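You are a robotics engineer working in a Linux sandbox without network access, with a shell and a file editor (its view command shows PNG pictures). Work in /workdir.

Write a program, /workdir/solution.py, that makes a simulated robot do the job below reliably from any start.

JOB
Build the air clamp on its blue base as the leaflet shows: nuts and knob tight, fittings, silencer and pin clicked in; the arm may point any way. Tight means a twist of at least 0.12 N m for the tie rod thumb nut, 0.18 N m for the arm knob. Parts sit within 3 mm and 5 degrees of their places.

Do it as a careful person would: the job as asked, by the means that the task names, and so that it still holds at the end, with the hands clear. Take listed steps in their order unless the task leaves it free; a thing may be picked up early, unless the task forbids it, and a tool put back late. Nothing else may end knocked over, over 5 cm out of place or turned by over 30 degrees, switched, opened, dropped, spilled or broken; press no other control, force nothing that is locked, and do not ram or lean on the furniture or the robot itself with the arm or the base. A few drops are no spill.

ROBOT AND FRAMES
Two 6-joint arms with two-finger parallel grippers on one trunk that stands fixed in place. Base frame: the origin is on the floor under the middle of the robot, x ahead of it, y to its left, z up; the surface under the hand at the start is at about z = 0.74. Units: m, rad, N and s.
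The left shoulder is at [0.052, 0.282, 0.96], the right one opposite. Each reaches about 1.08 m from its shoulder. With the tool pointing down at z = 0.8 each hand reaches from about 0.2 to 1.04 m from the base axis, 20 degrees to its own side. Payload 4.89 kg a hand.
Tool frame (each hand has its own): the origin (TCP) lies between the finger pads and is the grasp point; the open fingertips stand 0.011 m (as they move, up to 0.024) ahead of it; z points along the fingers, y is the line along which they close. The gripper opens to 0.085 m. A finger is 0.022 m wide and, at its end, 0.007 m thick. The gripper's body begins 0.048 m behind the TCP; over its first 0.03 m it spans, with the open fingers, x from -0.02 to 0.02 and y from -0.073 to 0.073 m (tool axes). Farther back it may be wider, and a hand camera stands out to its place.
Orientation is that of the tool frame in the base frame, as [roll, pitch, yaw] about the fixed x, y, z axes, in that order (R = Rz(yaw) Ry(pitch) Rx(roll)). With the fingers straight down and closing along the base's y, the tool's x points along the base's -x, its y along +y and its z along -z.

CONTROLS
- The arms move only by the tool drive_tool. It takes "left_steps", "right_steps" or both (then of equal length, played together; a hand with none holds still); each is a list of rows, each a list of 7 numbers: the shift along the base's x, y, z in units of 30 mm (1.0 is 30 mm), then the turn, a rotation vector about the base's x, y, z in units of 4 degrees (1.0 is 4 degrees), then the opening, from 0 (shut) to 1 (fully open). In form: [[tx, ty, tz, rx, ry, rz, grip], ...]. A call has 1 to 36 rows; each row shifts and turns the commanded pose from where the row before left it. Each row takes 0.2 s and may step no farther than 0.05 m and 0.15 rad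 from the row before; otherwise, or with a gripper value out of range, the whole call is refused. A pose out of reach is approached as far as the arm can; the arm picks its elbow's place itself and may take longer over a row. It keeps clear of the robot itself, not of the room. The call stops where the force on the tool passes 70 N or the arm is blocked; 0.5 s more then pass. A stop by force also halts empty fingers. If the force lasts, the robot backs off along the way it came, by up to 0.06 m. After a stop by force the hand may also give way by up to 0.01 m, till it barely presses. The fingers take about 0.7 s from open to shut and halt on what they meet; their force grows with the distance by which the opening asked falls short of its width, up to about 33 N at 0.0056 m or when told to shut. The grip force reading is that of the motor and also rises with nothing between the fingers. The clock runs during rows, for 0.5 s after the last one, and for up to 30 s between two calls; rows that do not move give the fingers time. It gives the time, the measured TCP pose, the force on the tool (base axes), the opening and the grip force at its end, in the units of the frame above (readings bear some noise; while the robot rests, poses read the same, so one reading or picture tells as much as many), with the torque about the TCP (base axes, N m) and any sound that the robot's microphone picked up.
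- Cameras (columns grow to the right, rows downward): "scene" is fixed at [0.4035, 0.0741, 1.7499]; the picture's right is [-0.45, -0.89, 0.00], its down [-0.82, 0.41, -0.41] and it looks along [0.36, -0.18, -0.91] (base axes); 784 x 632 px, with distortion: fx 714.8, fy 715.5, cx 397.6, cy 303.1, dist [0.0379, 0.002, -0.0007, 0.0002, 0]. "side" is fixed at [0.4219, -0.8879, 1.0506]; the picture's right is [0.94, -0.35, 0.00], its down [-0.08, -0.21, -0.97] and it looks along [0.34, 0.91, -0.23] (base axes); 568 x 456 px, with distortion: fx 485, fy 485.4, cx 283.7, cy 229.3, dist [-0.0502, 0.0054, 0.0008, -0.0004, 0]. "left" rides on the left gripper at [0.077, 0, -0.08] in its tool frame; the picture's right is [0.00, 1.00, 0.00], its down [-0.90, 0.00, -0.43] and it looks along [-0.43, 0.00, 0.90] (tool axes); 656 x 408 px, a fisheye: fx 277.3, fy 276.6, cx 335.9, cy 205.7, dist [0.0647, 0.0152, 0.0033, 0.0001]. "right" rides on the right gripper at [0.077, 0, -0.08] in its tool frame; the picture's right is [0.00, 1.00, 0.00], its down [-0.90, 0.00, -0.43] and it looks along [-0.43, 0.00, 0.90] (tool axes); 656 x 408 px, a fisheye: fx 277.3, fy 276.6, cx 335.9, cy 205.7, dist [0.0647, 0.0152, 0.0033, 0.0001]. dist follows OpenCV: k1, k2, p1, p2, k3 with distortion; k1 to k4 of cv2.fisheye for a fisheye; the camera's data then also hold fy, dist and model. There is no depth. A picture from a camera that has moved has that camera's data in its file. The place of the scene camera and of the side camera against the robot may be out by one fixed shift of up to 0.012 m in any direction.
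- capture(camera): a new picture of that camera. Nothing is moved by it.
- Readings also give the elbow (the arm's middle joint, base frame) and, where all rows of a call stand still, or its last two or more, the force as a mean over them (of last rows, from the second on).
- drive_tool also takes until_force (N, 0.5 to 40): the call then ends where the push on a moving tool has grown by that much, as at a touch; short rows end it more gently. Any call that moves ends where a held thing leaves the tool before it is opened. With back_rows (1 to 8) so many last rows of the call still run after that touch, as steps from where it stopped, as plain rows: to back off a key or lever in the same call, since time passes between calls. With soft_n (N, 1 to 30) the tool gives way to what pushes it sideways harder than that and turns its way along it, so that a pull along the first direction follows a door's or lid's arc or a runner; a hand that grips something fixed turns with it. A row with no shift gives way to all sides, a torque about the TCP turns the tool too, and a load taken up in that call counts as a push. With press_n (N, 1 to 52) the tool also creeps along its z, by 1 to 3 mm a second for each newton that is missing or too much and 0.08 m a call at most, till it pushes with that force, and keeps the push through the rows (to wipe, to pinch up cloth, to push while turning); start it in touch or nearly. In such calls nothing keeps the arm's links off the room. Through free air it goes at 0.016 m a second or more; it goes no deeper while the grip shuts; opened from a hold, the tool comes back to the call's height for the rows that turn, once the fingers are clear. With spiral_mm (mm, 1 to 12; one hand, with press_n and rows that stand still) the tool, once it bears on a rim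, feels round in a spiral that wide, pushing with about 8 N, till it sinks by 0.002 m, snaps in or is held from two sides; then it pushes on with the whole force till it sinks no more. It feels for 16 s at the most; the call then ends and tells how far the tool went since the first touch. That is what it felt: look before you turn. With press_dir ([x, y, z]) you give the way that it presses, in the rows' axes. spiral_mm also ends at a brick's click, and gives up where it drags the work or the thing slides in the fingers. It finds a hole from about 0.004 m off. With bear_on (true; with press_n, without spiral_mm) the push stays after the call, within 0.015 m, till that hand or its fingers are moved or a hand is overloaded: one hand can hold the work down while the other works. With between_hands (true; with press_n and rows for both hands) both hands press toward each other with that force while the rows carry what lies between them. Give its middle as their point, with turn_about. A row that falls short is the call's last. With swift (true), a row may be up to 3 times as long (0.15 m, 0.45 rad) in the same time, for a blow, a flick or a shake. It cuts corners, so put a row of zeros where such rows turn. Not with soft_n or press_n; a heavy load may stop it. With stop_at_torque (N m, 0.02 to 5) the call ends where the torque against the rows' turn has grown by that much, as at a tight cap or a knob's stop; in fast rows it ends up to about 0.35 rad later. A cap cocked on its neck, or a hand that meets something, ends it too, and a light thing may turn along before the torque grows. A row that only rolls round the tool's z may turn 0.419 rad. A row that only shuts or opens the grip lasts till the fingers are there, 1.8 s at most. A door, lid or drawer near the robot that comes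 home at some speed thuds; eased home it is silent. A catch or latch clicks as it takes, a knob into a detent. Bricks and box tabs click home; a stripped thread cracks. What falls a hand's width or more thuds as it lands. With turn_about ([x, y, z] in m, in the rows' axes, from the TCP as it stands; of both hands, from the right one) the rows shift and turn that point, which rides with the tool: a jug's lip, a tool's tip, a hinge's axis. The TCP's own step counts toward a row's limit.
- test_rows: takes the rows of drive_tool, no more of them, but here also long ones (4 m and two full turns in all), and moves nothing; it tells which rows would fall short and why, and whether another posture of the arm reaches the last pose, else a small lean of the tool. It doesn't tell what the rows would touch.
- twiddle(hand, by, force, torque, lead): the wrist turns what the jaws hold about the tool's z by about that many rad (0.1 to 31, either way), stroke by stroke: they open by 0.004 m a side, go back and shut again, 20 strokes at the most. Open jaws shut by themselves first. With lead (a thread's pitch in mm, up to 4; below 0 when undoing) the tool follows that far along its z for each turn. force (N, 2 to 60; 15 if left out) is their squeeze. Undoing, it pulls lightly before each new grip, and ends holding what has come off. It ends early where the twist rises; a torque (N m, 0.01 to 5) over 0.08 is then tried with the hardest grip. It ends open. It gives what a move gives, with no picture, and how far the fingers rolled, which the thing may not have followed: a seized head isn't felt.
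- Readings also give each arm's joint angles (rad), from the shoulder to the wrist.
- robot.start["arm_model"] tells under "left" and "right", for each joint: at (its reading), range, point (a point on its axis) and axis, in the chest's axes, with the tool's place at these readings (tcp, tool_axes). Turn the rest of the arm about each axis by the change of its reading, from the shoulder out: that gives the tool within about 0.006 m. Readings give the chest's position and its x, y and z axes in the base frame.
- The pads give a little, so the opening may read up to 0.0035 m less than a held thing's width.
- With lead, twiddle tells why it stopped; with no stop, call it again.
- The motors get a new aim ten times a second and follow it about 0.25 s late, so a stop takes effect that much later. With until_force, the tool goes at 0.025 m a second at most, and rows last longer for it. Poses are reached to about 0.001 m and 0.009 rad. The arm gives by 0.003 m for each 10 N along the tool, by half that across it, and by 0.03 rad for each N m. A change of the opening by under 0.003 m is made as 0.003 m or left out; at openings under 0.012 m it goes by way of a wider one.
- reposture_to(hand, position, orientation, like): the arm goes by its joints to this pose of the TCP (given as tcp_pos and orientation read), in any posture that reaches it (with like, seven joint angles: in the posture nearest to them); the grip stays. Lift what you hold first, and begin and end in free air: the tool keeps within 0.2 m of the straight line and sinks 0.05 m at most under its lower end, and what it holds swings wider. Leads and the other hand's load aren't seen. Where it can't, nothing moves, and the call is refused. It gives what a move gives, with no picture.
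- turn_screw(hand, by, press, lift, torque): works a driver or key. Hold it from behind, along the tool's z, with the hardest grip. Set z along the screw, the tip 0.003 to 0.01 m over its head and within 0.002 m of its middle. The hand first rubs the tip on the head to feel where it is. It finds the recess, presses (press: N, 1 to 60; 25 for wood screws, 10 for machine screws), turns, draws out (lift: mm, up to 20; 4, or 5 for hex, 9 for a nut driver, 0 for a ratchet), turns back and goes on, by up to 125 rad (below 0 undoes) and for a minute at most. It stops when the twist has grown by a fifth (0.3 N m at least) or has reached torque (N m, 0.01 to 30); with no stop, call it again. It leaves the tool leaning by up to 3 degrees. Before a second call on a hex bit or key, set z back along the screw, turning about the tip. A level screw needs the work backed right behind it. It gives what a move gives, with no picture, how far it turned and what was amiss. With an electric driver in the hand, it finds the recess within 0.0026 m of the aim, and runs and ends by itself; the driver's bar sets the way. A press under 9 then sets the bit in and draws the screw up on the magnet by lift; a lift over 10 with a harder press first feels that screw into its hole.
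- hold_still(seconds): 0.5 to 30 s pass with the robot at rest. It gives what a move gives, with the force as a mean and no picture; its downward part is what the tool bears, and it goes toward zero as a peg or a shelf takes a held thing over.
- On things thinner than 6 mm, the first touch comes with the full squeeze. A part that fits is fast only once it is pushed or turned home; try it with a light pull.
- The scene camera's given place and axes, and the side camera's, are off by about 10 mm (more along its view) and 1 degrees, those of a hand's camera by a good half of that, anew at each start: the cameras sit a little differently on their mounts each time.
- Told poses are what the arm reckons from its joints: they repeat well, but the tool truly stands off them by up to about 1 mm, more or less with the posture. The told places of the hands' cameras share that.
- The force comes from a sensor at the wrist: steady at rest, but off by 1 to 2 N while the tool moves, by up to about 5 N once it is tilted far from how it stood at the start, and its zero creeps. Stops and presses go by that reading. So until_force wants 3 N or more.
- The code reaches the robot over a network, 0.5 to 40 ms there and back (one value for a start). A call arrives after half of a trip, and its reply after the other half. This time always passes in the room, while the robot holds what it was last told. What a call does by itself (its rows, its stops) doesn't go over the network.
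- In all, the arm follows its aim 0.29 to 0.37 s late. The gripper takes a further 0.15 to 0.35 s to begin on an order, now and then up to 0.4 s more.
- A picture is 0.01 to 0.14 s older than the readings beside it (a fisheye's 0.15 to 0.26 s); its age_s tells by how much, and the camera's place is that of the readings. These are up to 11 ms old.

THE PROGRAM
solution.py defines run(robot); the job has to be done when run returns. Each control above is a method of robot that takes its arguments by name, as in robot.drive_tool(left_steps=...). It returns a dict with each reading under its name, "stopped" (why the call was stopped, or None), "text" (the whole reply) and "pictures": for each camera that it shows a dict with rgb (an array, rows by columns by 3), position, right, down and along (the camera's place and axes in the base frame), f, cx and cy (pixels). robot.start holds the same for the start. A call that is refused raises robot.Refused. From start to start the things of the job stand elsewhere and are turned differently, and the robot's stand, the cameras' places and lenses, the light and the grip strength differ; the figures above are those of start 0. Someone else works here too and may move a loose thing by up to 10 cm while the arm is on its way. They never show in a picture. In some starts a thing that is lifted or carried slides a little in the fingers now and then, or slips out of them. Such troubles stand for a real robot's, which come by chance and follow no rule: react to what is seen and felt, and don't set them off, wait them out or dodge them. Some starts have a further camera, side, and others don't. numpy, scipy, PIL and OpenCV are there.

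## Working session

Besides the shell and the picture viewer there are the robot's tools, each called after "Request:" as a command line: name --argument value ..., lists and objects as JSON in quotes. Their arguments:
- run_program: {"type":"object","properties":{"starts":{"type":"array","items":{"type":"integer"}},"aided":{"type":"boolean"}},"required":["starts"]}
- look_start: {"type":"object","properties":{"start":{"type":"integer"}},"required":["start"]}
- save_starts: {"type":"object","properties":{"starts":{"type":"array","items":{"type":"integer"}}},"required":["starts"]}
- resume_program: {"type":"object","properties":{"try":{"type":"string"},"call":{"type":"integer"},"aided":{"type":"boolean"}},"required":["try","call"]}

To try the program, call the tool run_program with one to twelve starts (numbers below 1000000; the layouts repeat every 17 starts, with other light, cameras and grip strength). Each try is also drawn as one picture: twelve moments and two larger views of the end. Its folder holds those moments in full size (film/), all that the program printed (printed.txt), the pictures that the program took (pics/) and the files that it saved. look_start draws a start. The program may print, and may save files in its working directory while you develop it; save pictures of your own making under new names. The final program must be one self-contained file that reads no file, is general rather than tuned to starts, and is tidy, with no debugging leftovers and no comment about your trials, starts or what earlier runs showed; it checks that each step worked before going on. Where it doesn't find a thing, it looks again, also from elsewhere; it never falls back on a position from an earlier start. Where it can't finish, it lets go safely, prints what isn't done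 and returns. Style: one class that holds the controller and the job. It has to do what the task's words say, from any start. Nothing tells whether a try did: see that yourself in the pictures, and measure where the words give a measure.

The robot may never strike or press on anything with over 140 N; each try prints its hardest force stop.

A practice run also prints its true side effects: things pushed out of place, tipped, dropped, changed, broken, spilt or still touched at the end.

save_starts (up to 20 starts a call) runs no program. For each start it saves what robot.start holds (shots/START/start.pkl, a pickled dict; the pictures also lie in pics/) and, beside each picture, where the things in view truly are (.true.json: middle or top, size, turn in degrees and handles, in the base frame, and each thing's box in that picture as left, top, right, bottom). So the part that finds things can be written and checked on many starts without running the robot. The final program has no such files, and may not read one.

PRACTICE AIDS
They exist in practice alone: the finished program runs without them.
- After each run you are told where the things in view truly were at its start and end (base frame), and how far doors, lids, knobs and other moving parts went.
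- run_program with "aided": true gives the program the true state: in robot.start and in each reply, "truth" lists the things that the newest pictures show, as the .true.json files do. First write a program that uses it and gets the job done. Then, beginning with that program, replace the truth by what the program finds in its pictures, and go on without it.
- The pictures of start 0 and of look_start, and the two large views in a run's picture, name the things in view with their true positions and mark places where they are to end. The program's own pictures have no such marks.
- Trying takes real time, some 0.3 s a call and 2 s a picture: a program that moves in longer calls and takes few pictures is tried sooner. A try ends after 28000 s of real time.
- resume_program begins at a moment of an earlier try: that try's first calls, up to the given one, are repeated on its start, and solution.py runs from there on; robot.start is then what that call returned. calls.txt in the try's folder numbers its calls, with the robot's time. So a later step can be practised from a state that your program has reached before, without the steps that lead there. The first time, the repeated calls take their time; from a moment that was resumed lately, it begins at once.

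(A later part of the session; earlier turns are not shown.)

```bash
cd /workdir && cat src/parts/a_model.py src/parts/b_init.py
```

```text
"""Builds the air clamp on its blue base with two arms.

The parts are found in the hand cameras' pictures by fitting solid models to edges and colours. Each
part is gripped, carried and lowered under force guard, and checked in its place before the next one.
Lengths are in m, except in the models' definitions (mm). A hand's pose is [x, y, z, yaw, tilt]: the
fingers lean by tilt degrees from straight down toward the heading yaw, and close on a level line.
"""
import contextlib
import itertools
from types import SimpleNamespace

import cv2
import numpy as np
from scipy.ndimage import gaussian_filter1d
from scipy.optimize import least_squares
from scipy.spatial.distance import cdist
from scipy.spatial.transform import Rotation

MM = 0.001
TABLE = 0.74
UP = np.array([0.0, 0.0, 1.0])
SIDE = {'left': 1, 'right': -1}
FULL_OPENING = 0.085
MOST_STRETCH = 0.807
MOST_ROLL = 172
GIVE = 0.0003
TRIES = 10
CAMERA_PLACE = np.array([0.077, 0.0, -0.0795])
CAMERA_AXES = Rotation.from_euler('xyz', [-25.5, 0, 90], degrees=True).as_matrix()

# Colours as logarithms against the table's: (red - green, blue - green, brightness) and their spreads.
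COLOURS = {
    'blue': ((-0.55, 0.47, -0.65), (0.25, 0.16, 0.55)),
    'azure': ((-0.25, 0.28, -0.55), (0.15, 0.14, 0.55)),
    'green': ((-0.5, -0.38, -0.33), (0.17, 0.14, 0.45)),
    'yellow': ((0.16, -1.1, -0.2), (0.12, 0.38, 0.45)),
    'red': ((0.7, -0.07, -0.7), (0.3, 0.11, 0.6)),
    'brass': ((0.135, -0.44, -0.55), (0.09, 0.18, 0.55)),
    'orange': ((0.29, -0.43, -0.45), (0.12, 0.2, 0.45)),
    'black': ((0.01, -0.01, -1.15), (0.09, 0.09, 0.42)),
    'hole': ((0.0, 0.0, -1.6), (0.2, 0.2, 0.9)),
    'white': ((0.03, -0.04, 0.33), (0.06, 0.06, 0.21)),
    'grey': ((-0.01, -0.04, -0.25), (0.06, 0.07, 0.45)),
    'olive': ((-0.01, -0.08, -0.45), (0.035, 0.045, 0.55)),
}


def turn(degrees, axis=UP):
    return cv2.Rodrigues(np.radians(degrees) * np.asarray(axis, float))[0]


def block(colour, z0, z1, half_x, half_y, at=(0, 0), bore=0, holes=(), squares=()):
    """An upright box with a central bore and further holes (x, y, half width)."""
    return SimpleNamespace(colour=colour, z0=z0, z1=z1, half=(half_x, half_y), radii=None, at=at,
                           bore=bore, holes=holes, squares=squares)


def disc(colour, z0, z1, radius, at=(0, 0), bore=0, top_radius=None):
    """An upright cylinder or cone with a central bore."""
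    radii = radius, top_radius or radius
    return SimpleNamespace(colour=colour, z0=z0, z1=z1, half=(min(radii),) * 2, radii=radii, at=at, bore=bore,
                           holes=(), squares=())


def spread(low, high, step, most=99):
    """The middles of equal pieces of about this step between low and high."""
    count = int(np.clip(round((high - low) / step), 1, most))
    return low + (np.arange(count) + 0.5) * (high - low) / count


def circle(x, y, z, radius, step=2.5):
    """Points and tangents along a level circle."""
    angle = spread(0, 2 * np.pi, min(step / radius, 0.7), 36)
    cos, sin = np.cos(angle), np.sin(angle)
    return np.c_[x + radius * cos, y + radius * sin, z + 0 * cos, -sin, cos, 0 * cos]


def line(start, end, step=3.0, most=20):
    """Points and tangents along a straight line."""
    start, way = np.array(start, float), np.subtract(end, start)
    length = np.linalg.norm(way)
    along = spread(0, length, step, most)[:, None] / length
    return np.hstack([start + along * way, np.tile(way / length, (len(along), 1))])


def corners(x, y, half_x, half_y):
    return [(x + i * half_x, y + j * half_y) for i, j in ((-1, -1), (1, -1), (1, 1), (-1, 1))]


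def rectangle(x, y, z, half_x, half_y):
    ends = corners(x, y, half_x, half_y)
    return np.vstack([line((*a, z), (*b, z)) for a, b in zip(ends, ends[1:] + ends[:1])])


def solid_edges(solid):
    (x, y), levels = solid.at, (solid.z0, solid.z1)
    if solid.radii:
        edges = [circle(x, y, z, radius) for z, radius in zip(levels, solid.radii)]
    else:
        edges = [rectangle(x, y, z, *solid.half) for z in levels]
        edges += [line((*at, solid.z0), (*at, solid.z1)) for at in corners(x, y, *solid.half)]
    for z in levels:
        edges += [circle(u, v, z, radius) for u, v, radius in [*solid.holes, (x, y, solid.bore)] if radius]
        edges += [rectangle(u, v, z, half, half) for u, v, half in solid.squares]
    return np.vstack(edges)


def solid_skin(solid, step):
    """Points spread over a solid's faces, clear of its edges and holes."""
    (x, y), (half_x, half_y) = solid.at, solid.half
    heights = spread(solid.z0, solid.z1, step)
    if solid.radii:
        widths = np.interp(heights, (solid.z0, solid.z1), solid.radii)
        sides = np.vstack([circle(x, y, z, radius, step) for z, radius in zip(heights, widths)])
        ends = np.vstack([circle(x, y, z, radius, step) for z, outer in zip((solid.z0, solid.z1), solid.radii)
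                          for radius in spread(solid.bore, outer, step)])
        return np.vstack([sides, ends])[:, :3]
    xs, ys = x + spread(-half_x, half_x, step), y + spread(-half_y, half_y, step)
    ends = np.array(list(itertools.product(xs, ys, (solid.z0, solid.z1))))
    for u, v, radius in [*solid.holes, *solid.squares, (x, y, solid.bore)]:
        ends = ends[np.hypot(ends[:, 0] - u, ends[:, 1] - v) > 1.15 * radius]
    return np.vstack([ends, list(itertools.product((x - half_x, x + half_x), ys, heights)),
                      list(itertools.product(xs, (y - half_y, y + half_y), heights))])


def solid_table(solids):
    """One row per solid: middle, half sizes, outer radius and bore radius."""
    return MM * np.array([[*s.at, (s.z0 + s.z1) / 2, *s.half, (s.z1 - s.z0) / 2,
                           s.half[0] if s.radii else 1e3, s.bore] for s in solids])


def model(*solids, period=0, step=4.0):
    """A thing's shape about the middle of its foot. It looks the same after a turn by period degrees (0: round).

    The cloud covers all of it, the skin what has a known colour. Fallen over, it is tipped by lying degrees.
    """
    edges = np.vstack([solid_edges(solid) for solid in solids if solid.colour != 'mirror']) * ([MM] * 3 + [1] * 3)
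    edges = edges[(cdist(edges, edges) < 1e-9).sum(1) == 1]
    skins = [MM * solid_skin(solid, step) for solid in solids]
    skin = np.vstack(skins)
    colours = np.concatenate([[solid.colour] * len(points) for solid, points in zip(solids, skins)])
    cloud = np.vstack([skin] + [MM * solid_edges(solid)[:, :3] for solid in solids])
    coloured = np.flatnonzero(np.isin(colours, list(COLOURS)))
    coloured = coloured[np.linspace(0, len(coloured) - 1, min(len(coloured), 150)).astype(int)]
    lying = min(range(60, 121), key=lambda tip: ((skin.mean(0) - cloud) @ turn(tip, (0, 1, 0))[2]).max())
    return SimpleNamespace(solids=solids, table=solid_table(solids), edges=edges, skin=skin[coloured],
                           colours=colours[coloured], cloud=cloud, period=period, height=cloud[:, 2].max(),
                           radius=np.hypot(cloud[:, 0], cloud[:, 1]).max(), middle=skin[coloured].mean(0) * UP,
                           lying=lying)


TIE_RODS = corners(0, 0, 19, 36)
PORTS = [(-51, 0), (-51, 34), (-51, -34)]
ROD_HOLES = [(x, y, 3.25) for x, y in TIE_RODS]
MODELS = {
    'base': model(block('mirror', 0, 10, 59, 64, at=(-15, 0)),
                  block('blue', 10, 25.8, 45.5, 46, at=(-18.7, 0), holes=[(x, y, 4.1) for x, y in PORTS]),
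                  disc('steel', 26, 32, 6.2), *[disc('mirror', 26, 111, 3, at=at) for at in TIE_RODS], period=360),
    'gasket': model(block('green', 0, 3, 27, 45.9, bore=20.2, holes=ROD_HOLES), period=180),
    'barrel': model(block('grey', 0, 50, 27, 45.9, bore=19.8, holes=ROD_HOLES), period=180),
    'head': model(block('blue', 0, 17.8, 26.9, 45.9, bore=10.2, holes=ROD_HOLES), period=180),
    'buffer ring': model(disc('yellow', 0, 7.7, 13.8, bore=7.35)),
    'piston ring': model(disc('red', 0, 7.7, 17.9, bore=7.45)),
    'wiper': model(disc('black', 0, 7.4, 11.9, bore=7.3)),
    'bush': model(disc('brass', 0, 17, 9.8, bore=7.3), disc('brass', 17, 23.7, 14, bore=7.3)),
    'piston rod': model(disc('brass', 0, 13.7, 19.3), disc('steel', 14, 94, 6.9),
                        disc('mirror', 94, 106.5, 5.5), disc('steel', 106.5, 119, 3.9)),
    'nut': model(disc('olive', 0, 21.8, 7.75, bore=3.05)),
    'knob': model(disc('black', 0, 5.7, 8.6, bore=4.1), disc('black', 5.7, 17.7, 13.3, bore=4.1)),
    'arm': model(block('red', 0, 13.8, 42.8, 10.85, holes=[(32, 0, 4.15)], squares=[(-29, 0, 4.65)]),
                 block('label', 13.4, 14.15, 13.3, 6.3, at=(4.3, 0)), period=360),
    'pin': model(disc('steel', 0, 25, 4), disc('white', 25, 41, 8)),
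    'fitting': model(disc('steel', 0, 9, 3.9), disc('olive', 9, 25.2, 7.5), disc('azure', 25.2, 30.5, 6.7, bore=2.6)),
    'silencer': model(disc('steel', 0, 9, 3.9), disc('orange', 9, 21, 6.9), disc('orange', 21, 37, 6.9, top_radius=4.4)),
    'gasket rack': model(block('black', 0, 4, 78, 34), *[block('black', 4, 13.5, 78, 4, at=(0, y)) for y in (-30, 30)],
                         period=180, step=6),
    'fitting rack': model(block('black', 0, 30, 78, 14), block('mirror', 0, 7, 98, 10), period=180, step=6),
    'leaflet': model(block('white', -2, 0, 148, 210, at=(148, 0)), block('mirror', -120, -2, 148, 220, at=(148, 0)),
                     period=360, step=14),
}

# What gives a thing away from above: a colour at a height, between two radii (mm).
SIGNS = {
    'base': ('blue', 26, 0, 55), 'leaflet': ('white', 60, 0, 60), 'gasket': ('green', 3, 20, 40),
    'head': ('blue', 18, 10, 40), 'arm': ('red', 14, 14, 44), 'buffer ring': ('yellow', 8, 7, 14),
    'piston ring': ('red', 8, 7, 18), 'silencer': ('orange', 28, 0, 6), 'fitting': ('azure', 30, 0, 7),
    'piston rod': ('brass', 14, 7, 19), 'bush': ('brass', 24, 7, 14), 'barrel': ('hole', 50, 0, 19),
    'knob': ('black', 18, 0, 13), 'wiper': ('black', 7, 0, 12), 'pin': ('white', 41, 0, 8),
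    'nut': ('olive', 22, 3, 8),
}
PUSH_FITS = ('pin', 'fitting', 'silencer')
ONE_WAY_UP = ('bush', 'knob', 'arm', 'piston rod', *PUSH_FITS)
ROUGHLY_MODELLED = ('piston rod', 'knob', 'gasket rack', 'fitting rack', 'leaflet', *PUSH_FITS)
LEAFLET_LEAN = 57
RACK_TOP = TABLE + 14 * MM
RACK_HOLES = TABLE + 21 * MM
WORK_AREA = np.array([[0.5, -0.68], [1.16, 0.62]])
STAGING_AREA = np.array([[0.62, -0.4], [0.81, 0.35]])

# The loose parts in the order in which they are looked for, with the level that they stand at.
FEET = {'gasket': RACK_TOP, 'silencer': RACK_HOLES, 'fitting': RACK_HOLES, **dict.fromkeys(
    ('head', 'arm', 'buffer ring', 'piston ring', 'piston rod', 'bush', 'barrel', 'knob', 'wiper', 'pin', 'nut'), TABLE)}

# Views of a spot: the hand's yaw against its arm's bearing, its tilt, and the camera's height over the spot.
RING = ((-150, -25, 0.235), (-95, -5, 0.215), (-50, 15, 0.195), (0, 25, 0.175), (0, 0, 0.215), (50, 15, 0.195),
        (95, -5, 0.215), (150, -25, 0.235))
GLANCES = ((0, 0, 0.2), (60, 5, 0.2), (-60, 5, 0.2))


def grip(width, low, top, yaw=0, aside=0):
    """Where the fingers take a part: its width there, the heights of the fingertips and of the face's top,
    the hand's yaw against the part, and the offset of the fingers' middle along their closing line."""
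    return SimpleNamespace(width=width * MM, span=width * MM, low=low * MM, top=top * MM, yaw=yaw, aside=aside * MM, ahead=0)


def changed(original, **changes):
    return SimpleNamespace(**{**vars(original), **changes})


GRIPS = {
    'buffer ring': [grip(27.8, 1.2, 8)], 'piston ring': [grip(35.8, 1.2, 8)], 'wiper': [grip(23.8, 1.2, 7.5)],
    'gasket': [grip(54, -5, 3, 90), grip(29, -5, 3, 0, 31.4), grip(29, -5, 3, 0, -31.4)], 'head': [grip(54, 2, 18, 90)],
    'barrel': [grip(54, 24, 50, 90), grip(29.4, 36, 50, 0, 31.2), grip(29.4, 36, 50, 0, -31.2)],
    'piston rod': [grip(14, 68, 94)], 'bush': [grip(28, 17.2, 24)], 'nut': [grip(15.7, 11, 22)],
    'knob': [grip(27.4, 6.5, 18)], 'arm': [grip(21.8, 2, 14), grip(21.8, 2, 14, 180)],
    'pin': [grip(16, 27, 41)], 'fitting': [grip(15, 12, 25)], 'silencer': [grip(13.8, 11.5, 21)],
}
SQUARE_GRIP = grip(8.8, 96, 106.5)
SPARE_OPENING = 0.013
TILTS = (0, 3, 5, 7, 10, 14, 18, 22, 26, 30, 34, 38, 42, 46, -5, -10, -16, -22, -28, -34, -40, -46, -52, -58)

# Threads: their lead and the twist (N m) that they are tightened with. A stroke ends at this angle of the last joint.
THREADS = {'nut': (1 * MM, 0.27), 'knob': (1.25 * MM, 0.36)}
STROKE_END = 155
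STROKES = 7

# Where the pin is tried round the place that its hole is thought to be at.
PECKS = MM * np.vstack([np.zeros(3)] + [circle(0, 0, 0, radius, 0.85)[:, :3] for radius in (0.9, 1.8)])


def step(kind, seat, top, at=(0, 0), fall=0, finish=None, state='built'):
    """One part's way in, as heights of its foot over the table (mm): where it rests and where it first meets
    what guides it; and how far it may slide down by itself."""
    return SimpleNamespace(kind=kind, at=MM * np.r_[at, seat], top=(top - seat) * MM, fall=fall * MM, finish=finish,
                           state=state)


STEPS = [
    step('buffer ring', 26, 111, fall=2), step('gasket', 26, 111, fall=50), step('barrel', 29, 111, fall=20),
    step('piston rod', 34, 111, state='inside'), step('piston ring', 48, 154, fall=48, state='inside'),
    step('buffer ring', 56, 154, fall=40, state='inside'), step('gasket', 79, 154, fall=20),
    step('head', 82, 154, fall=10), step('bush', 84, 154, fall=10), step('wiper', 108, 154, fall=8),
    *[step('nut', 106, 111, at=at, finish='screw') for at in TIE_RODS],
    step('arm', 128, 154, fall=3), step('knob', 149, 154, finish='screw'),
    step('silencer', 18, 26, at=PORTS[0], finish='click'),
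    *[step('fitting', 18, 26, at=at, finish='click') for at in PORTS[1:]],
    step('pin', 118, 142, finish='click'),
]


def wrap(degrees, period=360):
    return (degrees + period / 2) % period - period / 2


def thing(kind, place, axes=np.eye(3), state='loose'):
    """A thing in the scene. It counts as still there while a picture bears it out by at least its proof."""
    return SimpleNamespace(kind=kind, model=MODELS[kind], place=np.array(place, float), axes=np.array(axes),
                           state=state, proof=1.0, moved=False)


def resting(kind, spot, axes):
    """A thing with these axes on a surface, its middle over a spot."""
    item = thing(kind, np.zeros(3), axes)
    item.place = spot - np.r_[middle_of(item)[:2], points_of(item)[:, 2].min()]
    return item


def points_of(item):
    return item.model.cloud @ item.axes.T + item.place


def middle_of(item):
    return item.place + item.axes @ item.model.middle


def heading(item):
    """A thing's turn about the upright. One that has fallen over points its foot that way."""
    return np.degrees(np.arctan2(-item.axes[0, 1], item.axes[1, 1]))


def stands(item):
    return item.axes[2, 2] > np.cos(np.radians(5))


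def lies(item):
    return abs(item.axes[2, 2]) < np.cos(np.radians(45))


def fingertip(opening):
    """How far the fingertips stand ahead of the TCP."""
< truncated lines 301-367 >
... ahead * -fingers[2] + UP * (fingers @ ahead)
    link /= np.linalg.norm(link)
    knuckle = wrist - 0.0997 * link
    forearm = knuckle + side * 0.1333 * across
    stretch = np.linalg.norm(forearm - shoulder)
    out, part = (forearm - shoulder) / stretch, (0.425 ** 2 - 0.392 ** 2 + stretch ** 2) / (2 * stretch)
    elbow = shoulder + part * out + np.sqrt(max(0.425 ** 2 - part ** 2, 0)) * (UP * (out @ ahead) - ahead * out[2])
    turned = pose[3] - np.degrees(bearing)
    roll = np.degrees(np.arctan2(-link @ closing, -link @ tool_axes(pose)[:, 0]))
    return SimpleNamespace(stretch=stretch, ahead=ahead, bearing=np.degrees(bearing), roll=turned + wrap(roll - turned),
                           joints=np.array([elbow, forearm, knuckle, wrist]))


def link_gap(hand, pose, cloud):
    """The gap that the arm's links leave to some points and to the table. A touch of theirs would not be felt."""
    joints = posture(hand, pose).joints
    balls = np.vstack([np.linspace(start, end, count) for start, end, count in zip(joints, joints[1:], (11, 5, 4))])
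    high = cloud[cloud[:, 2] > balls[:, 2].min() - 0.07]
    return min(cdist(balls, high).min(initial=1), balls[:, 2].min() - TABLE) - 0.05


def within_reach(hand, pose):
    arm = posture(hand, pose)
    return 0.3 < arm.stretch <= MOST_STRETCH + MM and abs(arm.roll) < MOST_ROLL


def drawn_in(hand, pose):
    """The pose, drawn toward the shoulder as far as the arm's length demands."""
    pose = np.array(pose, float)
    for _ in range(8):
        arm = posture(hand, pose)
        if arm.stretch <= MOST_STRETCH + MM:
            break
        pose[:3] -= arm.ahead * (arm.stretch - MOST_STRETCH)
    return pose


def unwound(hand, pose):
    """The pose with the one of its equal yaws that the last joint reaches."""
    pose = np.array(pose, float)
    pose[3] -= 360 * round(posture(hand, pose).roll / 360)
    return pose


def reachable(hand, poses, rise):
    """Those of some poses that the arm reaches, also when raised by rise; each with its cost, best first."""
    options = []
    for pose in (unwound(hand, pose) for pose in poses):
        if within_reach(hand, raised(pose, rise)) and within_reach(hand, pose):
            arm = posture(hand, raised(pose, rise))
            options.append((0.6 * (arm.roll / 120) ** 2 + 15 * max(arm.stretch - 0.78, 0), pose))
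    return sorted(options, key=lambda option: option[0])


def grip_pose(hold, item, yaw, tilt):
    """The hand's pose for a grip, reckoned from the fingertips' lowest corner. On a standing part, that goes
    the nearer to the part's axis the more the hand tilts, so that the pads still bear on a flat part."""
    pose = np.r_[item.place, yaw, tilt]
    axes, lean = tool_axes(pose), np.radians(abs(tilt))
    sign, ends = 1 if tilt >= 0 else -1, item.place + np.outer((hold.low, hold.top), item.axes[:, 2])
    if lies(item):
        corner = ends.mean(0) + 4 * MM * axes[:, 2] + sign * 11 * MM * axes[:, 0] + hold.ahead * turn(yaw)[:, 0]
        corner[2] = max(corner[2], points_of(item)[:, 2].min() + 0.7 * MM)
    else:
        face = hold.top - hold.low
        back = np.clip(0.17 * face / max(np.tan(lean), 1e-6), min(face, 2 * MM), 11 * MM * np.cos(lean))
        corner = ends.mean(0) - sign * back * turn(yaw)[:, 0] + hold.aside * axes[:, 1]
        corner[2] = max(ends[:, 2].min(), TABLE + np.clip(hold.low, -1.2 * MM, 0.7 * MM))
    pose[:3] = corner - sign * 11 * MM * axes[:, 0] - fingertip(hold.width) * axes[:, 2]
    return pose


def fetching_grips(item):
    """Grips that serve only to fetch a part out of a tight place: turned off square, so that they span more;
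    on a standing part, high up; on a lying part, shifted to the pads' edges or taken over its ends."""
    hold, height = GRIPS[item.kind][0], item.model.height
    holds = [changed(hold, yaw=hold.yaw + np.degrees(slant), span=hold.width / np.cos(slant) + 0.022 * np.tan(abs(slant)))
             for slant in np.radians((-12, 12, -25, 25, -45, 45))]
    if lies(item):
        holds += [hold, changed(hold, width=height, span=height + MM, low=0, top=height, yaw=90)]
        holds = [changed(hold, ahead=ahead * MM) for hold in holds for ahead in (0, -7, 7)]
    else:
        holds.append(changed(hold, low=max(hold.low, hold.top - 5 * MM)))
    return [hold for hold in holds if hold.span < 0.072]


def grip_poses(hand, item, hold, tilt, rise):
    yaws = heading(item) + hold.yaw + np.arange(0, 360, item.model.period or (180 if lies(item) else 15))
    return reachable(hand, [grip_pose(hold, item, yaw, tilt) for yaw in yaws], rise)


def resting_tilt(item, pose):
    """The hand's tilt for setting down a part that it holds from this pose, and how poor the outcome is.

    Best is to stand the part up; next best is to lay it on its side, from where a second grip can do that.
    """
    tilts = np.arange(-60, 45)
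    axis = item.axes[:, 2] @ tool_axes(pose)
    tips = np.degrees(np.arccos(np.clip([tool_axes(np.r_[pose[:4], tilt])[2] @ axis for tilt in tilts], -1, 1)))
    misses = np.min([tips, abs(tips - item.model.lying) + 10, 200 - tips], axis=0)
    return tilts[(misses + abs(tilts) / 100).argmin()], misses.min()


def between(start, end, step, angle, eased=False):
    """Poses from after start up to end, no more than a step and an angle apart."""
    way = end - start
    count = max(np.linalg.norm(way[:3]) / step, np.linalg.norm(way[3:]) / angle)
    shares = np.linspace(0, 1, int(np.ceil(count * (1.5 if eased else 1))) + 1)[1:]
    return list(start + np.outer(shares ** 2 * (3 - 2 * shares) if eased else shares, way))


def raised(pose, rise):
    return pose + np.array([0, 0, rise, 0, 0])


def colour_match(tones, colour, shaded=False):
    """How well table-relative tones fit a colour, from 0 to 1. In deep shade it is darker and paler."""
    middle, width = np.float32(COLOURS[colour])
    if shaded:
        middle, width = middle * (0.8, 0.8, 1) - (0, 0, 0.8), width * (1, 1.3, 2)
    return np.exp(-0.5 * (((tones - middle) / width) ** 2).sum(-1))


def doubled(normals):
    """Directions with their angles doubled, so that opposite ones are equal."""
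    return np.c_[normals[:, 0] ** 2 - normals[:, 1] ** 2, 2 * normals[:, 0] * normals[:, 1]]


def sample(image, pixels):
    """The image's values at the nearest pixels."""
    columns = np.clip(np.rint(pixels[..., 0]).astype(np.intp), 0, image.shape[1] - 1)
    rows = np.clip(np.rint(pixels[..., 1]).astype(np.intp), 0, image.shape[0] - 1)
    return image.reshape(-1, *image.shape[2:]).take(rows * image.shape[1] + columns, axis=0)


class ClampBuilder:
    """The controller of both arms and the job. A step that fails raises RuntimeError with its reason."""

    def __init__(self, robot):
        self.robot = robot
        self.readings = robot.start
        self.asked = {hand: FULL_OPENING for hand in SIDE}
        self.errors = {hand: np.zeros((3, 3)) for hand in SIDE}
        self.grey = {hand: np.full(3, 128.0) for hand in SIDE}
        self.things = []
        self.lost = []
        self.bare = []
        self.base = None
        self.held = None
        self.placed = None
        self.set_home = False
        self.snapped = False
        self.tried = []
        self.at_work = None
        self.done = 0
        self.aims = {hand: SimpleNamespace(place=self.tool(hand)[0], axes=self.tool(hand)[1], landings=1)
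                     for hand in SIDE}

    # ---------------------------------------------------------------- moving

    def tool(self, hand):
        """The tool's measured place and axes."""
        return (self.readings[hand + '_tcp_pos'] + self.errors[hand][2],
                Rotation.from_euler('xyz', self.readings[hand + '_orientation']).as_matrix())

    def pose(self, hand):
        (place, axes), joints = self.tool(hand), self.readings[hand + '_joint angles']
        about = SIDE[hand] * np.degrees(joints[6] - joints[0])
        yaw = about + wrap(np.degrees(np.arctan2(-axes[0, 1], axes[1, 1])) - about)
        return np.r_[place, yaw, np.degrees(np.arctan2(-axes[2, 0], -axes[2, 2]))]

    def opening(self, hand):
        return self.readings[hand + '_opening']

    def wind(self, hand):
        """The last joint's angle, counted like the yaw."""
        return SIDE[hand] * np.degrees(self.readings[hand + '_joint angles'][6])

    def play(self, hand, rows, **options):
        """Runs rows of a shift (m) and a turn (degrees). Tells whether they ran to the end."""
        aim = self.aims[hand]
        for row in rows:
            aim.place, aim.axes = aim.place + row[:3], turn(1, row[3:]) @ aim.axes
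        rows = [np.r_[row[:3] / 0.03, row[3:] / 4, self.asked[hand] / FULL_OPENING].tolist() for row in rows]
        for first in range(0, len(rows), 36):
            try:
                self.readings = self.robot.drive_tool(**{hand + '_steps': rows[first:first + 36]}, **options)
            except self.robot.Refused as refusal:
                self.reckon_aim(hand)
                raise RuntimeError(f'a move was refused ({refusal})')
            self.snapped |= 'snap' in self.readings.get('heard', '')
            if self.readings['stopped']:
                break
        if self.readings['stopped'] or 'press_n' in options:
            self.reckon_aim(hand)
        self.track_held()
        return not self.readings['stopped']

    def drive(self, hand, poses, rest=0, **options):
        """Takes a hand through poses, a row each, then rests some rows. Tells whether it ran to the end."""
        aim, rows = self.aims[hand], []
        place, axes = aim.place + self.errors[hand][2], aim.axes
        for pose in poses:
            shift, twist = pose[:3] - place, Rotation.from_matrix(tool_axes(pose) @ axes.T).as_rotvec(degrees=True)
            count = 1 + int(max(np.linalg.norm(shift) / 0.049, np.linalg.norm(twist) / 8.4))
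            rows += [np.r_[shift, twist] / count] * count
            place, axes = pose[:3], tool_axes(pose)
        arrived = self.play(hand, rows + [np.zeros(6)] * rest, **options)
        if arrived and poses:
            self.reckon_aim(hand, aim.landings)
        return arrived

    def roll(self, hand, wind, pace=23.5, sink=0.0, **options):
        """Sinks a little, then rolls the tool about its own axis until the last joint stands at this angle."""
        angle = self.wind(hand) - wind
        count = 1 + int(abs(angle) / pace)
        rows = [np.r_[0, 0, 0, self.aims[hand].axes[:, 2] * angle / count]] * count
        return self.play(hand, [np.r_[-sink * UP, 0, 0, 0], *rows] if sink else rows, **options)

    def reckon_aim(self, hand, landings=0):
        """Rows count from the commanded pose, which is not told. The arm lands scattered round it, so it is
        reckoned as a running mean over the landings, begun anew after a stop or a push."""
        aim, (place, axes) = self.aims[hand], self.tool(hand)
        shift, twist = place - self.errors[hand][2] - aim.place, Rotation.from_matrix(axes @ aim.axes.T).as_rotvec()
        self.note('aim', landings, shift * 1000, twist * 57.3)
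        aim.landings = min(landings + 1, 5) if np.linalg.norm(shift) < 2 * MM and np.linalg.norm(twist) < 0.02 else 1
        aim.place, aim.axes = aim.place + shift / aim.landings, cv2.Rodrigues(twist / aim.landings)[0] @ aim.axes

    def track_held(self):
        """Keeps the held part's pose up to date, and notices when it has left the fingers."""
        if self.held:
            item, (place, axes) = self.held.item, self.tool(self.held.hand)
            item.place, item.axes = place + axes @ self.held.offset, axes @ self.held.axes
            if self.opening(self.held.hand) < self.held.width - 3 * MM or 'left the tool' in self.readings['text']:
                self.held = None
                self.lose(item)
                raise RuntimeError(f'the {item.kind} slipped out of the fingers')

    def set_fingers(self, hand, opening):
        self.asked[hand] = min(opening, FULL_OPENING)
        self.play(hand, [np.zeros(6)] * 2)

    def feel(self, hand, goal, force):
        """Moves slowly toward the goal, but stops at a touch. Tells whether it got there."""
        return self.drive(hand, between(self.pose(hand), goal, 4.5 * MM, 2), until_force=force)

    def press(self, hand, force, **options):
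        """Pushes straight down with a force, then eases off. Tells whether a spiral found its way into something."""
        free = self.readings[hand + '_ft_force'][2]
        self.play(hand, [np.zeros(6)] * 8, press_n=force, press_dir=[0, 0, -1], **options)
        caught, push = 'two sides' in (self.readings['stopped'] or ''), self.readings[hand + '_ft_force'][2] - free
        self.note('press', force, options, push, self.readings.get('heard'), caught)
        self.aims[hand].place[2] -= max(push, 0) * GIVE
        self.drive(hand, [self.pose(hand)], rest=1)
        return caught

    def travel(self, hand, goal, opening=None):
        """Takes a hand through free air to the goal. The other arm goes to its side first."""
        if self.at_work not in (hand, None):
            self.park(self.at_work)
        self.at_work = hand
        self.follow(hand, self.route(hand, goal, opening), opening)

    def follow(self, hand, stations, opening=None):
        pace, poses = 0.03 if self.held else 0.042, []
        for start, end in zip(stations, stations[1:]):
            poses += [drawn_in(hand, pose) for pose in between(start, end, pace, 7, eased=True)]
        self.asked[hand] = self.asked[hand] if opening is None else min(opening, FULL_OPENING)
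        for way in (poses, stations[-1:]):
            if not self.drive(hand, way, rest=2):
                break
            if np.linalg.norm((self.pose(hand) - stations[-1])[:3]) < 3 * MM:
                return
        raise RuntimeError(f'the {hand} hand was held up on its way')

    def park(self, hand):
        self.follow(hand, self.route(hand, np.array([0.5, 0.58 * SIDE[hand], 1.0, 0, 0])))
        if self.at_work == hand:
            self.at_work = None

    def clear_above(self, hand, pose, *openings):
        """The first pose from this one upward that is in reach and well clear of all things."""
        cloud, pose = self.obstacles(), drawn_in(hand, pose)
        while pose[2] < 1.1 and min(self.clearance(hand, pose, width, cloud) for width in openings) < 0.012:
            pose = drawn_in(hand, raised(pose, 0.01))
        return pose

    def withdraw(self, hand):
        """Lifts an open hand straight out from between the things."""
        start = self.pose(hand)
        top = self.clear_above(hand, raised(start, 0.03), 0, self.opening(hand), FULL_OPENING)
        self.follow(hand, [start, np.r_[start[:2], top[2:]], top] if within_reach(hand, np.r_[start[:2], top[2:]])
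                    else [start, drawn_in(hand, raised(start, 0.02)), top])

    def look(self, hand):
        return self.make_view(hand, self.robot.capture(camera=hand)['pictures'][hand], self.readings)
```

```bash
cd /workdir && sed -n 298,372p src/parts/a_model.py; cat src/parts/c_vision.py
```

```text
def fingertip(opening):
    """How far the fingertips stand ahead of the TCP."""
    return 0.024 - 0.05715 * (1 - np.sqrt(1 - (opening / 0.1143 - 0.1) ** 2))


def gripper_table(opening, shorter=0):
    """The hand as solids in its tool frame: wrist, camera and its bracket, then body, links and fingers."""
    half, tip = opening / MM / 2, fingertip(opening) / MM
    solids = [disc('black', -200, -78, 42), block('black', -120, -70, 25, 25, at=(90, 0)),
              block('black', -130, -80, 63, 20, at=(3, 0)), block('black', -78, -38, 22, 73)]
    solids += [block('black', -48, tip - 36, 19.5, 14, at=(0, side * (half + 18))) for side in (-1, 1)]
    solids += [block('black', tip - 38, tip - shorter / MM, 11, 3.75, at=(0, side * (half + 3.75))) for side in (-1, 1)]
    return solid_table(solids)


def distance(table, points):
    """The signed distance of each point from the nearest of some solids, in their frame."""
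    offset = np.abs(points[:, None] - table[:, :3])
    radial = np.hypot(offset[..., 0], offset[..., 1])
    beyond = offset - table[:, 3:6]
    beyond[..., 0] = np.maximum(beyond[..., 0], np.where(table[:, 7] > 0, table[:, 7] - radial, -1))
    outside = np.linalg.norm(np.maximum(beyond, 0), axis=2) + np.minimum(beyond.max(2), 0)
    return np.maximum(outside, radial - table[:, 6]).min(1)


def hidden(table, points, eye, grow):
    """Which points some solids, grown by a margin, hide from the eye; all in the solids' frame."""
    start, ray = points[:, None] - table[:, :3], (eye - points + 1e-9)[:, None]
    near, far = (-table[:, 3:6] - grow - start) / ray, (table[:, 3:6] + grow - start) / ray
    level = (ray[..., :2] ** 2).sum(2)
    middle = -(start * ray)[..., :2].sum(2) / level
    miss = ((start + middle[..., None] * ray)[..., :2] ** 2).sum(2)
    outer = np.sqrt(np.maximum((table[:, 6] + grow) ** 2 - miss, 0) / level)
    inner = np.sqrt(np.maximum(np.maximum(table[:, 7] - grow, 0) ** 2 * (table[:, 7] > 0) - miss, 0) / level)
    enter = np.maximum(np.minimum(near, far).max(2), np.maximum(middle - outer, 0))
    leave = np.minimum(np.maximum(near, far).min(2), np.minimum(middle + outer, 1))
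    return ((leave > enter) & ((enter < middle - inner) | (leave > middle + inner))).any(1)


def outline(item, eye):
    """Points and tangents of a thing's edges and of its round solids' rims as seen from the eye."""
    local = (eye - item.place) @ item.axes / MM
    edges = [item.model.edges]
    for solid in item.model.solids:
        x, y = local[:2] - solid.at
        if solid.radii and solid.colour != 'mirror' and np.hypot(x, y) > 2 * solid.radii[0]:
            for side in (-1, 1):
                angle = np.arctan2(y, x) + side * np.arccos(solid.radii[0] / np.hypot(x, y))
                ends = [(solid.at[0] + radius * np.cos(angle), solid.at[1] + radius * np.sin(angle), z)
                        for radius, z in zip(solid.radii, (solid.z0, solid.z1))]
                edges.append(line(*ends, most=12) * ([MM] * 3 + [1] * 3))
    edges = np.vstack(edges)
    return edges[:, :3] @ item.axes.T + item.place, edges[:, 3:] @ item.axes.T


def tool_axes(pose):
    (cos_y, cos_t), (sin_y, sin_t) = np.cos(np.radians(pose[3:5])), np.sin(np.radians(pose[3:5]))
    return np.array([[-cos_y * cos_t, -sin_y, cos_y * sin_t], [-sin_y * cos_t, cos_y, sin_y * sin_t],
                     [-sin_t, 0, -cos_t]])


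def posture(hand, pose):
    """The arm at a pose: its stretch from the shoulder, its bearing, its last joint's angle, and its links."""
    side, (_, closing, fingers) = SIDE[hand], tool_axes(pose).T
    shoulder, wrist = np.array([0.06, 0.42 * side, 0.96]), pose[:3] - 0.242 * fingers
    x, y = (wrist - shoulder)[:2]
    bearing = np.arctan2(y, x) + side * np.arcsin(0.1333 / max(np.hypot(x, y), 0.14))
    ahead, across = np.array([[np.cos(bearing), np.sin(bearing), 0], [-np.sin(bearing), np.cos(bearing), 0]])
    link = ahead * -fingers[2] + UP * (fingers @ ahead)
    link /= np.linalg.norm(link)
    knuckle = wrist - 0.0997 * link
    forearm = knuckle + side * 0.1333 * across
    stretch = np.linalg.norm(forearm - shoulder)
    out, part = (forearm - shoulder) / stretch, (0.425 ** 2 - 0.392 ** 2 + stretch ** 2) / (2 * stretch)
    # ---------------------------------------------------------------- pictures

    def make_view(self, hand, picture, readings):
        """Prepares a picture: the camera's told place, colours against the table's, and edge directions."""
        tool = Rotation.from_euler('xyz', readings[hand + '_orientation']).as_matrix()
        tcp = np.array(readings[hand + '_tcp_pos'])
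        told = np.array([picture['right'], picture['down'], picture['along']]).T
        view = SimpleNamespace(
            hand=hand, lens=picture, tool=tool, tcp=tcp, gripper=gripper_table(readings[hand + '_opening'])[3:],
            told_axes=Rotation.from_matrix([told, tool @ CAMERA_AXES]).mean().as_matrix(),
            told_eye=(np.array(picture['position']) + tcp + tool @ CAMERA_PLACE) / 2)
        smooth = cv2.GaussianBlur(picture['rgb'].astype(np.float32), (0, 0), 0.9)
        rows, columns = np.indices(smooth.shape[:2])
        view.usable = np.hypot((columns - picture['cx']) / picture['f'], (rows - picture['cy']) / picture['fy']) < 1.15
        view.usable[:4] = view.usable[-4:] = view.usable[:, :4] = view.usable[:, -4:] = False
        table = np.array(list(itertools.product(spread(0.6, 1.0, 0.015), spread(-0.55, 0.55, 0.015), [TABLE])))
        table = table[self.visible(view, table, ())]
        grey = np.median(sample(smooth, self.project(view, table)), axis=0) if len(table) > 30 else self.grey[hand]
        self.grey[hand] = view.grey = grey
        logs = np.log((smooth / grey + 0.06) / 1.06)
        view.tones = np.dstack([logs[..., 0] - logs[..., 1], logs[..., 2] - logs[..., 1], logs.mean(2)]).astype(np.float16)
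        slope = (cv2.Sobel(logs, -1, 1, 0) + 1j * cv2.Sobel(logs, -1, 0, 1)) / 8
        squared = (slope ** 2).mean(2) / ((abs(slope) ** 2).mean(2) + 0.025 ** 2)
        view.edges = np.dstack([squared.real, squared.imag]).astype(np.float16)
        return view

    def camera(self, view):
        """The camera's place and axes, with the errors of its mount and of its arm taken out."""
        shift, twist, arm_error = self.errors[view.hand]
        return view.told_eye + view.told_axes @ shift + arm_error, view.told_axes @ cv2.Rodrigues(twist)[0]

    def project(self, view, points):
        eye, axes = self.camera(view)
        local, lens = (points - eye) @ axes, view.lens
        off_axis = np.hypot(local[..., 0], local[..., 1]) + 1e-12
        angle = np.arctan2(off_axis, local[..., 2])
        scale = angle * np.polyval([*lens['dist'][::-1], 1], angle * angle) / off_axis
        return local[..., :2] * scale[..., None] * (lens['f'], lens['fy']) + (lens['cx'], lens['cy'])

    def visible(self, view, points, things, own=None):
        """Which points lie in the picture, hidden neither by the fingers nor by these things."""
        eye = self.camera(view)[0]
        seen = sample(view.usable, self.project(view, points))
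        seen[seen] = ~hidden(view.gripper, (points[seen] - view.tcp) @ view.tool,
                             (eye - view.tcp) @ view.tool, 2.5 * MM)
        if own is not None:
            seen[seen] = ~hidden(own.model.table, (points[seen] - own.place) @ own.axes,
                                 (eye - own.place) @ own.axes, -0.3 * MM)
        if not seen.any():
            return seen
        rays = points[seen] - eye
        rays /= np.linalg.norm(rays, axis=1, keepdims=True)
        for other in things:
            toward = other.place + other.axes[:, 2] * other.model.height / 2 - eye
            size = np.hypot(other.model.radius, other.model.height / 2)
            if other is not own and seen.any() and toward @ toward - max((rays @ toward).max(), 0) ** 2 < size ** 2:
                seen[seen] = ~hidden(other.model.table, (points[seen] - other.place) @ other.axes,
                                     (eye - other.place) @ other.axes, 0.7 * MM)
        return seen

    def seen_edges(self, view, item):
        """A thing's visible edge points, with their pixels and the edges' normals in the picture."""
        points, tangents = outline(item, self.camera(view)[0])
        seen = self.visible(view, points, self.things, item)
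        points, tangents = points[seen], tangents[seen]
        pixels = self.project(view, points)
        along = self.project(view, points + 1e-4 * tangents) - pixels
        normals = np.c_[along[:, 1], -along[:, 0]] / (np.linalg.norm(along, axis=1, keepdims=True) + 1e-12)
        return points, pixels, normals

    def pixel_slopes(self, view, points):
        """How far the points' pixels move for a shift along each axis: points by axes by 2."""
        return (self.project(view, points[:, None] + 1e-5 * np.eye(3)) - self.project(view, points)[:, None]) / 1e-5

    # ---------------------------------------------------------------- fitting models to pictures

    def scores(self, item, views, shifts=np.zeros((1, 3))):
        """How well edges and colours bear out the thing after each shift, and how many points tell."""
        edge_sum, colour_sum, edge_count, colour_count = 0.0, 0.0, 0, 0
        skin, colours = item.model.skin @ item.axes.T + item.place, item.model.colours
        for view in views:
            points, pixels, normals = self.seen_edges(view, item)
            moved = pixels[:, None] + shifts @ self.pixel_slopes(view, points)
            edge_sum += np.einsum('nj,nkj->k', doubled(normals), sample(view.edges, moved))
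            edge_count += len(points)
            seen = self.visible(view, skin, self.things, item)
            for colour in set(colours[seen]):
                points = skin[seen & (colours == colour)]
                moved = self.project(view, points)[:, None] + shifts @ self.pixel_slopes(view, points)
                colour_sum += colour_match(sample(view.tones, moved), colour, item.state == 'inside').sum(0)
            colour_count += seen.sum()
        return edge_sum / max(edge_count, 1), colour_sum / max(colour_count, 1) + 0 * edge_sum, edge_count

    def search(self, item, views, reach, step, angles=(0,), rises=(0,)):
        """Moves the thing to the best of the level shifts within reach, the rises and the turns by these angles."""
        line_up = np.arange(-round(reach / step), round(reach / step) + 1) * step
        shifts = np.array(list(itertools.product(line_up, line_up, rises)))
        middle, results = middle_of(item), []
        for axes in [turn(angle) @ item.axes for angle in angles]:
            item.place, item.axes = middle - axes @ item.model.middle, axes
            edge, colour, _ = self.scores(item, views, shifts)
            results.append(((edge + colour).max(), item.place + shifts[(edge + colour).argmax()], axes))
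        best, item.place, item.axes = max(results, key=lambda result: result[0])
        return best

    @staticmethod
    def edge_offsets(view, pixels, normals, reach):
        """The offset along each normal to the edge in the picture, and whether there is one."""
        steps = np.arange(-reach - 2, reach + 2.01, 0.25)
        profile = 0
        for aside in (-0.7, 0, 0.7):
            grid = (pixels + aside * normals[:, ::-1] * (1, -1))[:, None] + normals[:, None] * steps[:, None]
            profile = profile + cv2.remap(view.lens['rgb'], grid.astype(np.float32), None, cv2.INTER_CUBIC) / 3
        slope = 4 * np.linalg.norm(gaussian_filter1d(profile * 128 / view.grey, 2.0, axis=1, order=1), axis=2)
        before, here, after = slope[:, 7:-9], slope[:, 8:-8], slope[:, 9:-7]
        rank = np.sqrt(here) * ((here >= before) & (here > after)) * np.exp(-0.5 * (steps[8:-8] / reach) ** 2)
        at = np.arange(len(pixels)), rank.argmax(1)
        between = 0.5 * (before[at] - after[at]) / np.minimum(before[at] - 2 * here[at] + after[at], -1e-6)
        return steps[8:-8][at[1]] + 0.25 * between.clip(-1, 1), (rank[at] > 0) & (here[at] > 5)

    def refine(self, items, views, freedom=(5, 5, 0, 0, 0, 5), reaches=(3, 2, 1.5, 1.5), calibrate=False):
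        """Fits the things' poses to the edges; freedom is how far they may shift (mm) and turn (degrees).

        With calibrate, the errors of the cameras' mounts and of the arms are fitted too.
        """
        freedom = np.maximum(freedom, 1e-4) * np.repeat([MM, np.pi / 180], 3)
        leeway = np.repeat([0.01, 0.02, 0.0003], 3) * (1 if calibrate else 1e-6)
        prior = np.r_[leeway, leeway, np.tile(freedom, len(items))] ** -2
        total = np.zeros(len(prior))
        for reach in reaches:
            slopes, offsets = [np.zeros((0, len(prior)))], [np.zeros(0)]
            for view, (index, item) in itertools.product(views, enumerate(items)):
                if np.linalg.norm(item.place - view.told_eye) > 0.5:
                    continue
                points, pixels, normals = self.seen_edges(view, item)
                if len(points) < 6:
                    continue
                offset, found = self.edge_offsets(view, pixels, normals, reach)
                points, (eye, axes) = points[found], self.camera(view)
                pull = np.einsum('nij,nj->ni', self.pixel_slopes(view, points), normals[found])
                rows, first = np.zeros((len(points), len(prior))), 9 * (view.hand == 'right')
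                rows[:, first:first + 9] = -np.c_[pull @ axes, np.cross(points - eye, pull) @ axes, pull]
                rows[:, 18 + 6 * index:24 + 6 * index] = np.c_[pull, np.cross(points - item.place, pull)]
                slopes.append(rows)
                offsets.append(offset[found])
            slopes, offsets, step = np.vstack(slopes), np.concatenate(offsets), np.zeros(len(prior))
            for scale in (1, 0.5, 0.3, 0.3):
                weighted = slopes.T / (1 + ((offsets - slopes @ step) / (scale * reach)) ** 2)
                step = np.linalg.solve(weighted @ slopes + np.diag(prior), weighted @ offsets - prior * total)
            total += step
            for item, change in zip(items, step[18:].reshape(-1, 6)):
                item.place, item.axes = item.place + change[:3], cv2.Rodrigues(change[3:])[0] @ item.axes
            if calibrate:
                for hand, change in zip(SIDE, step[:18].reshape(2, 3, 3)):
                    self.errors[hand] += change
```

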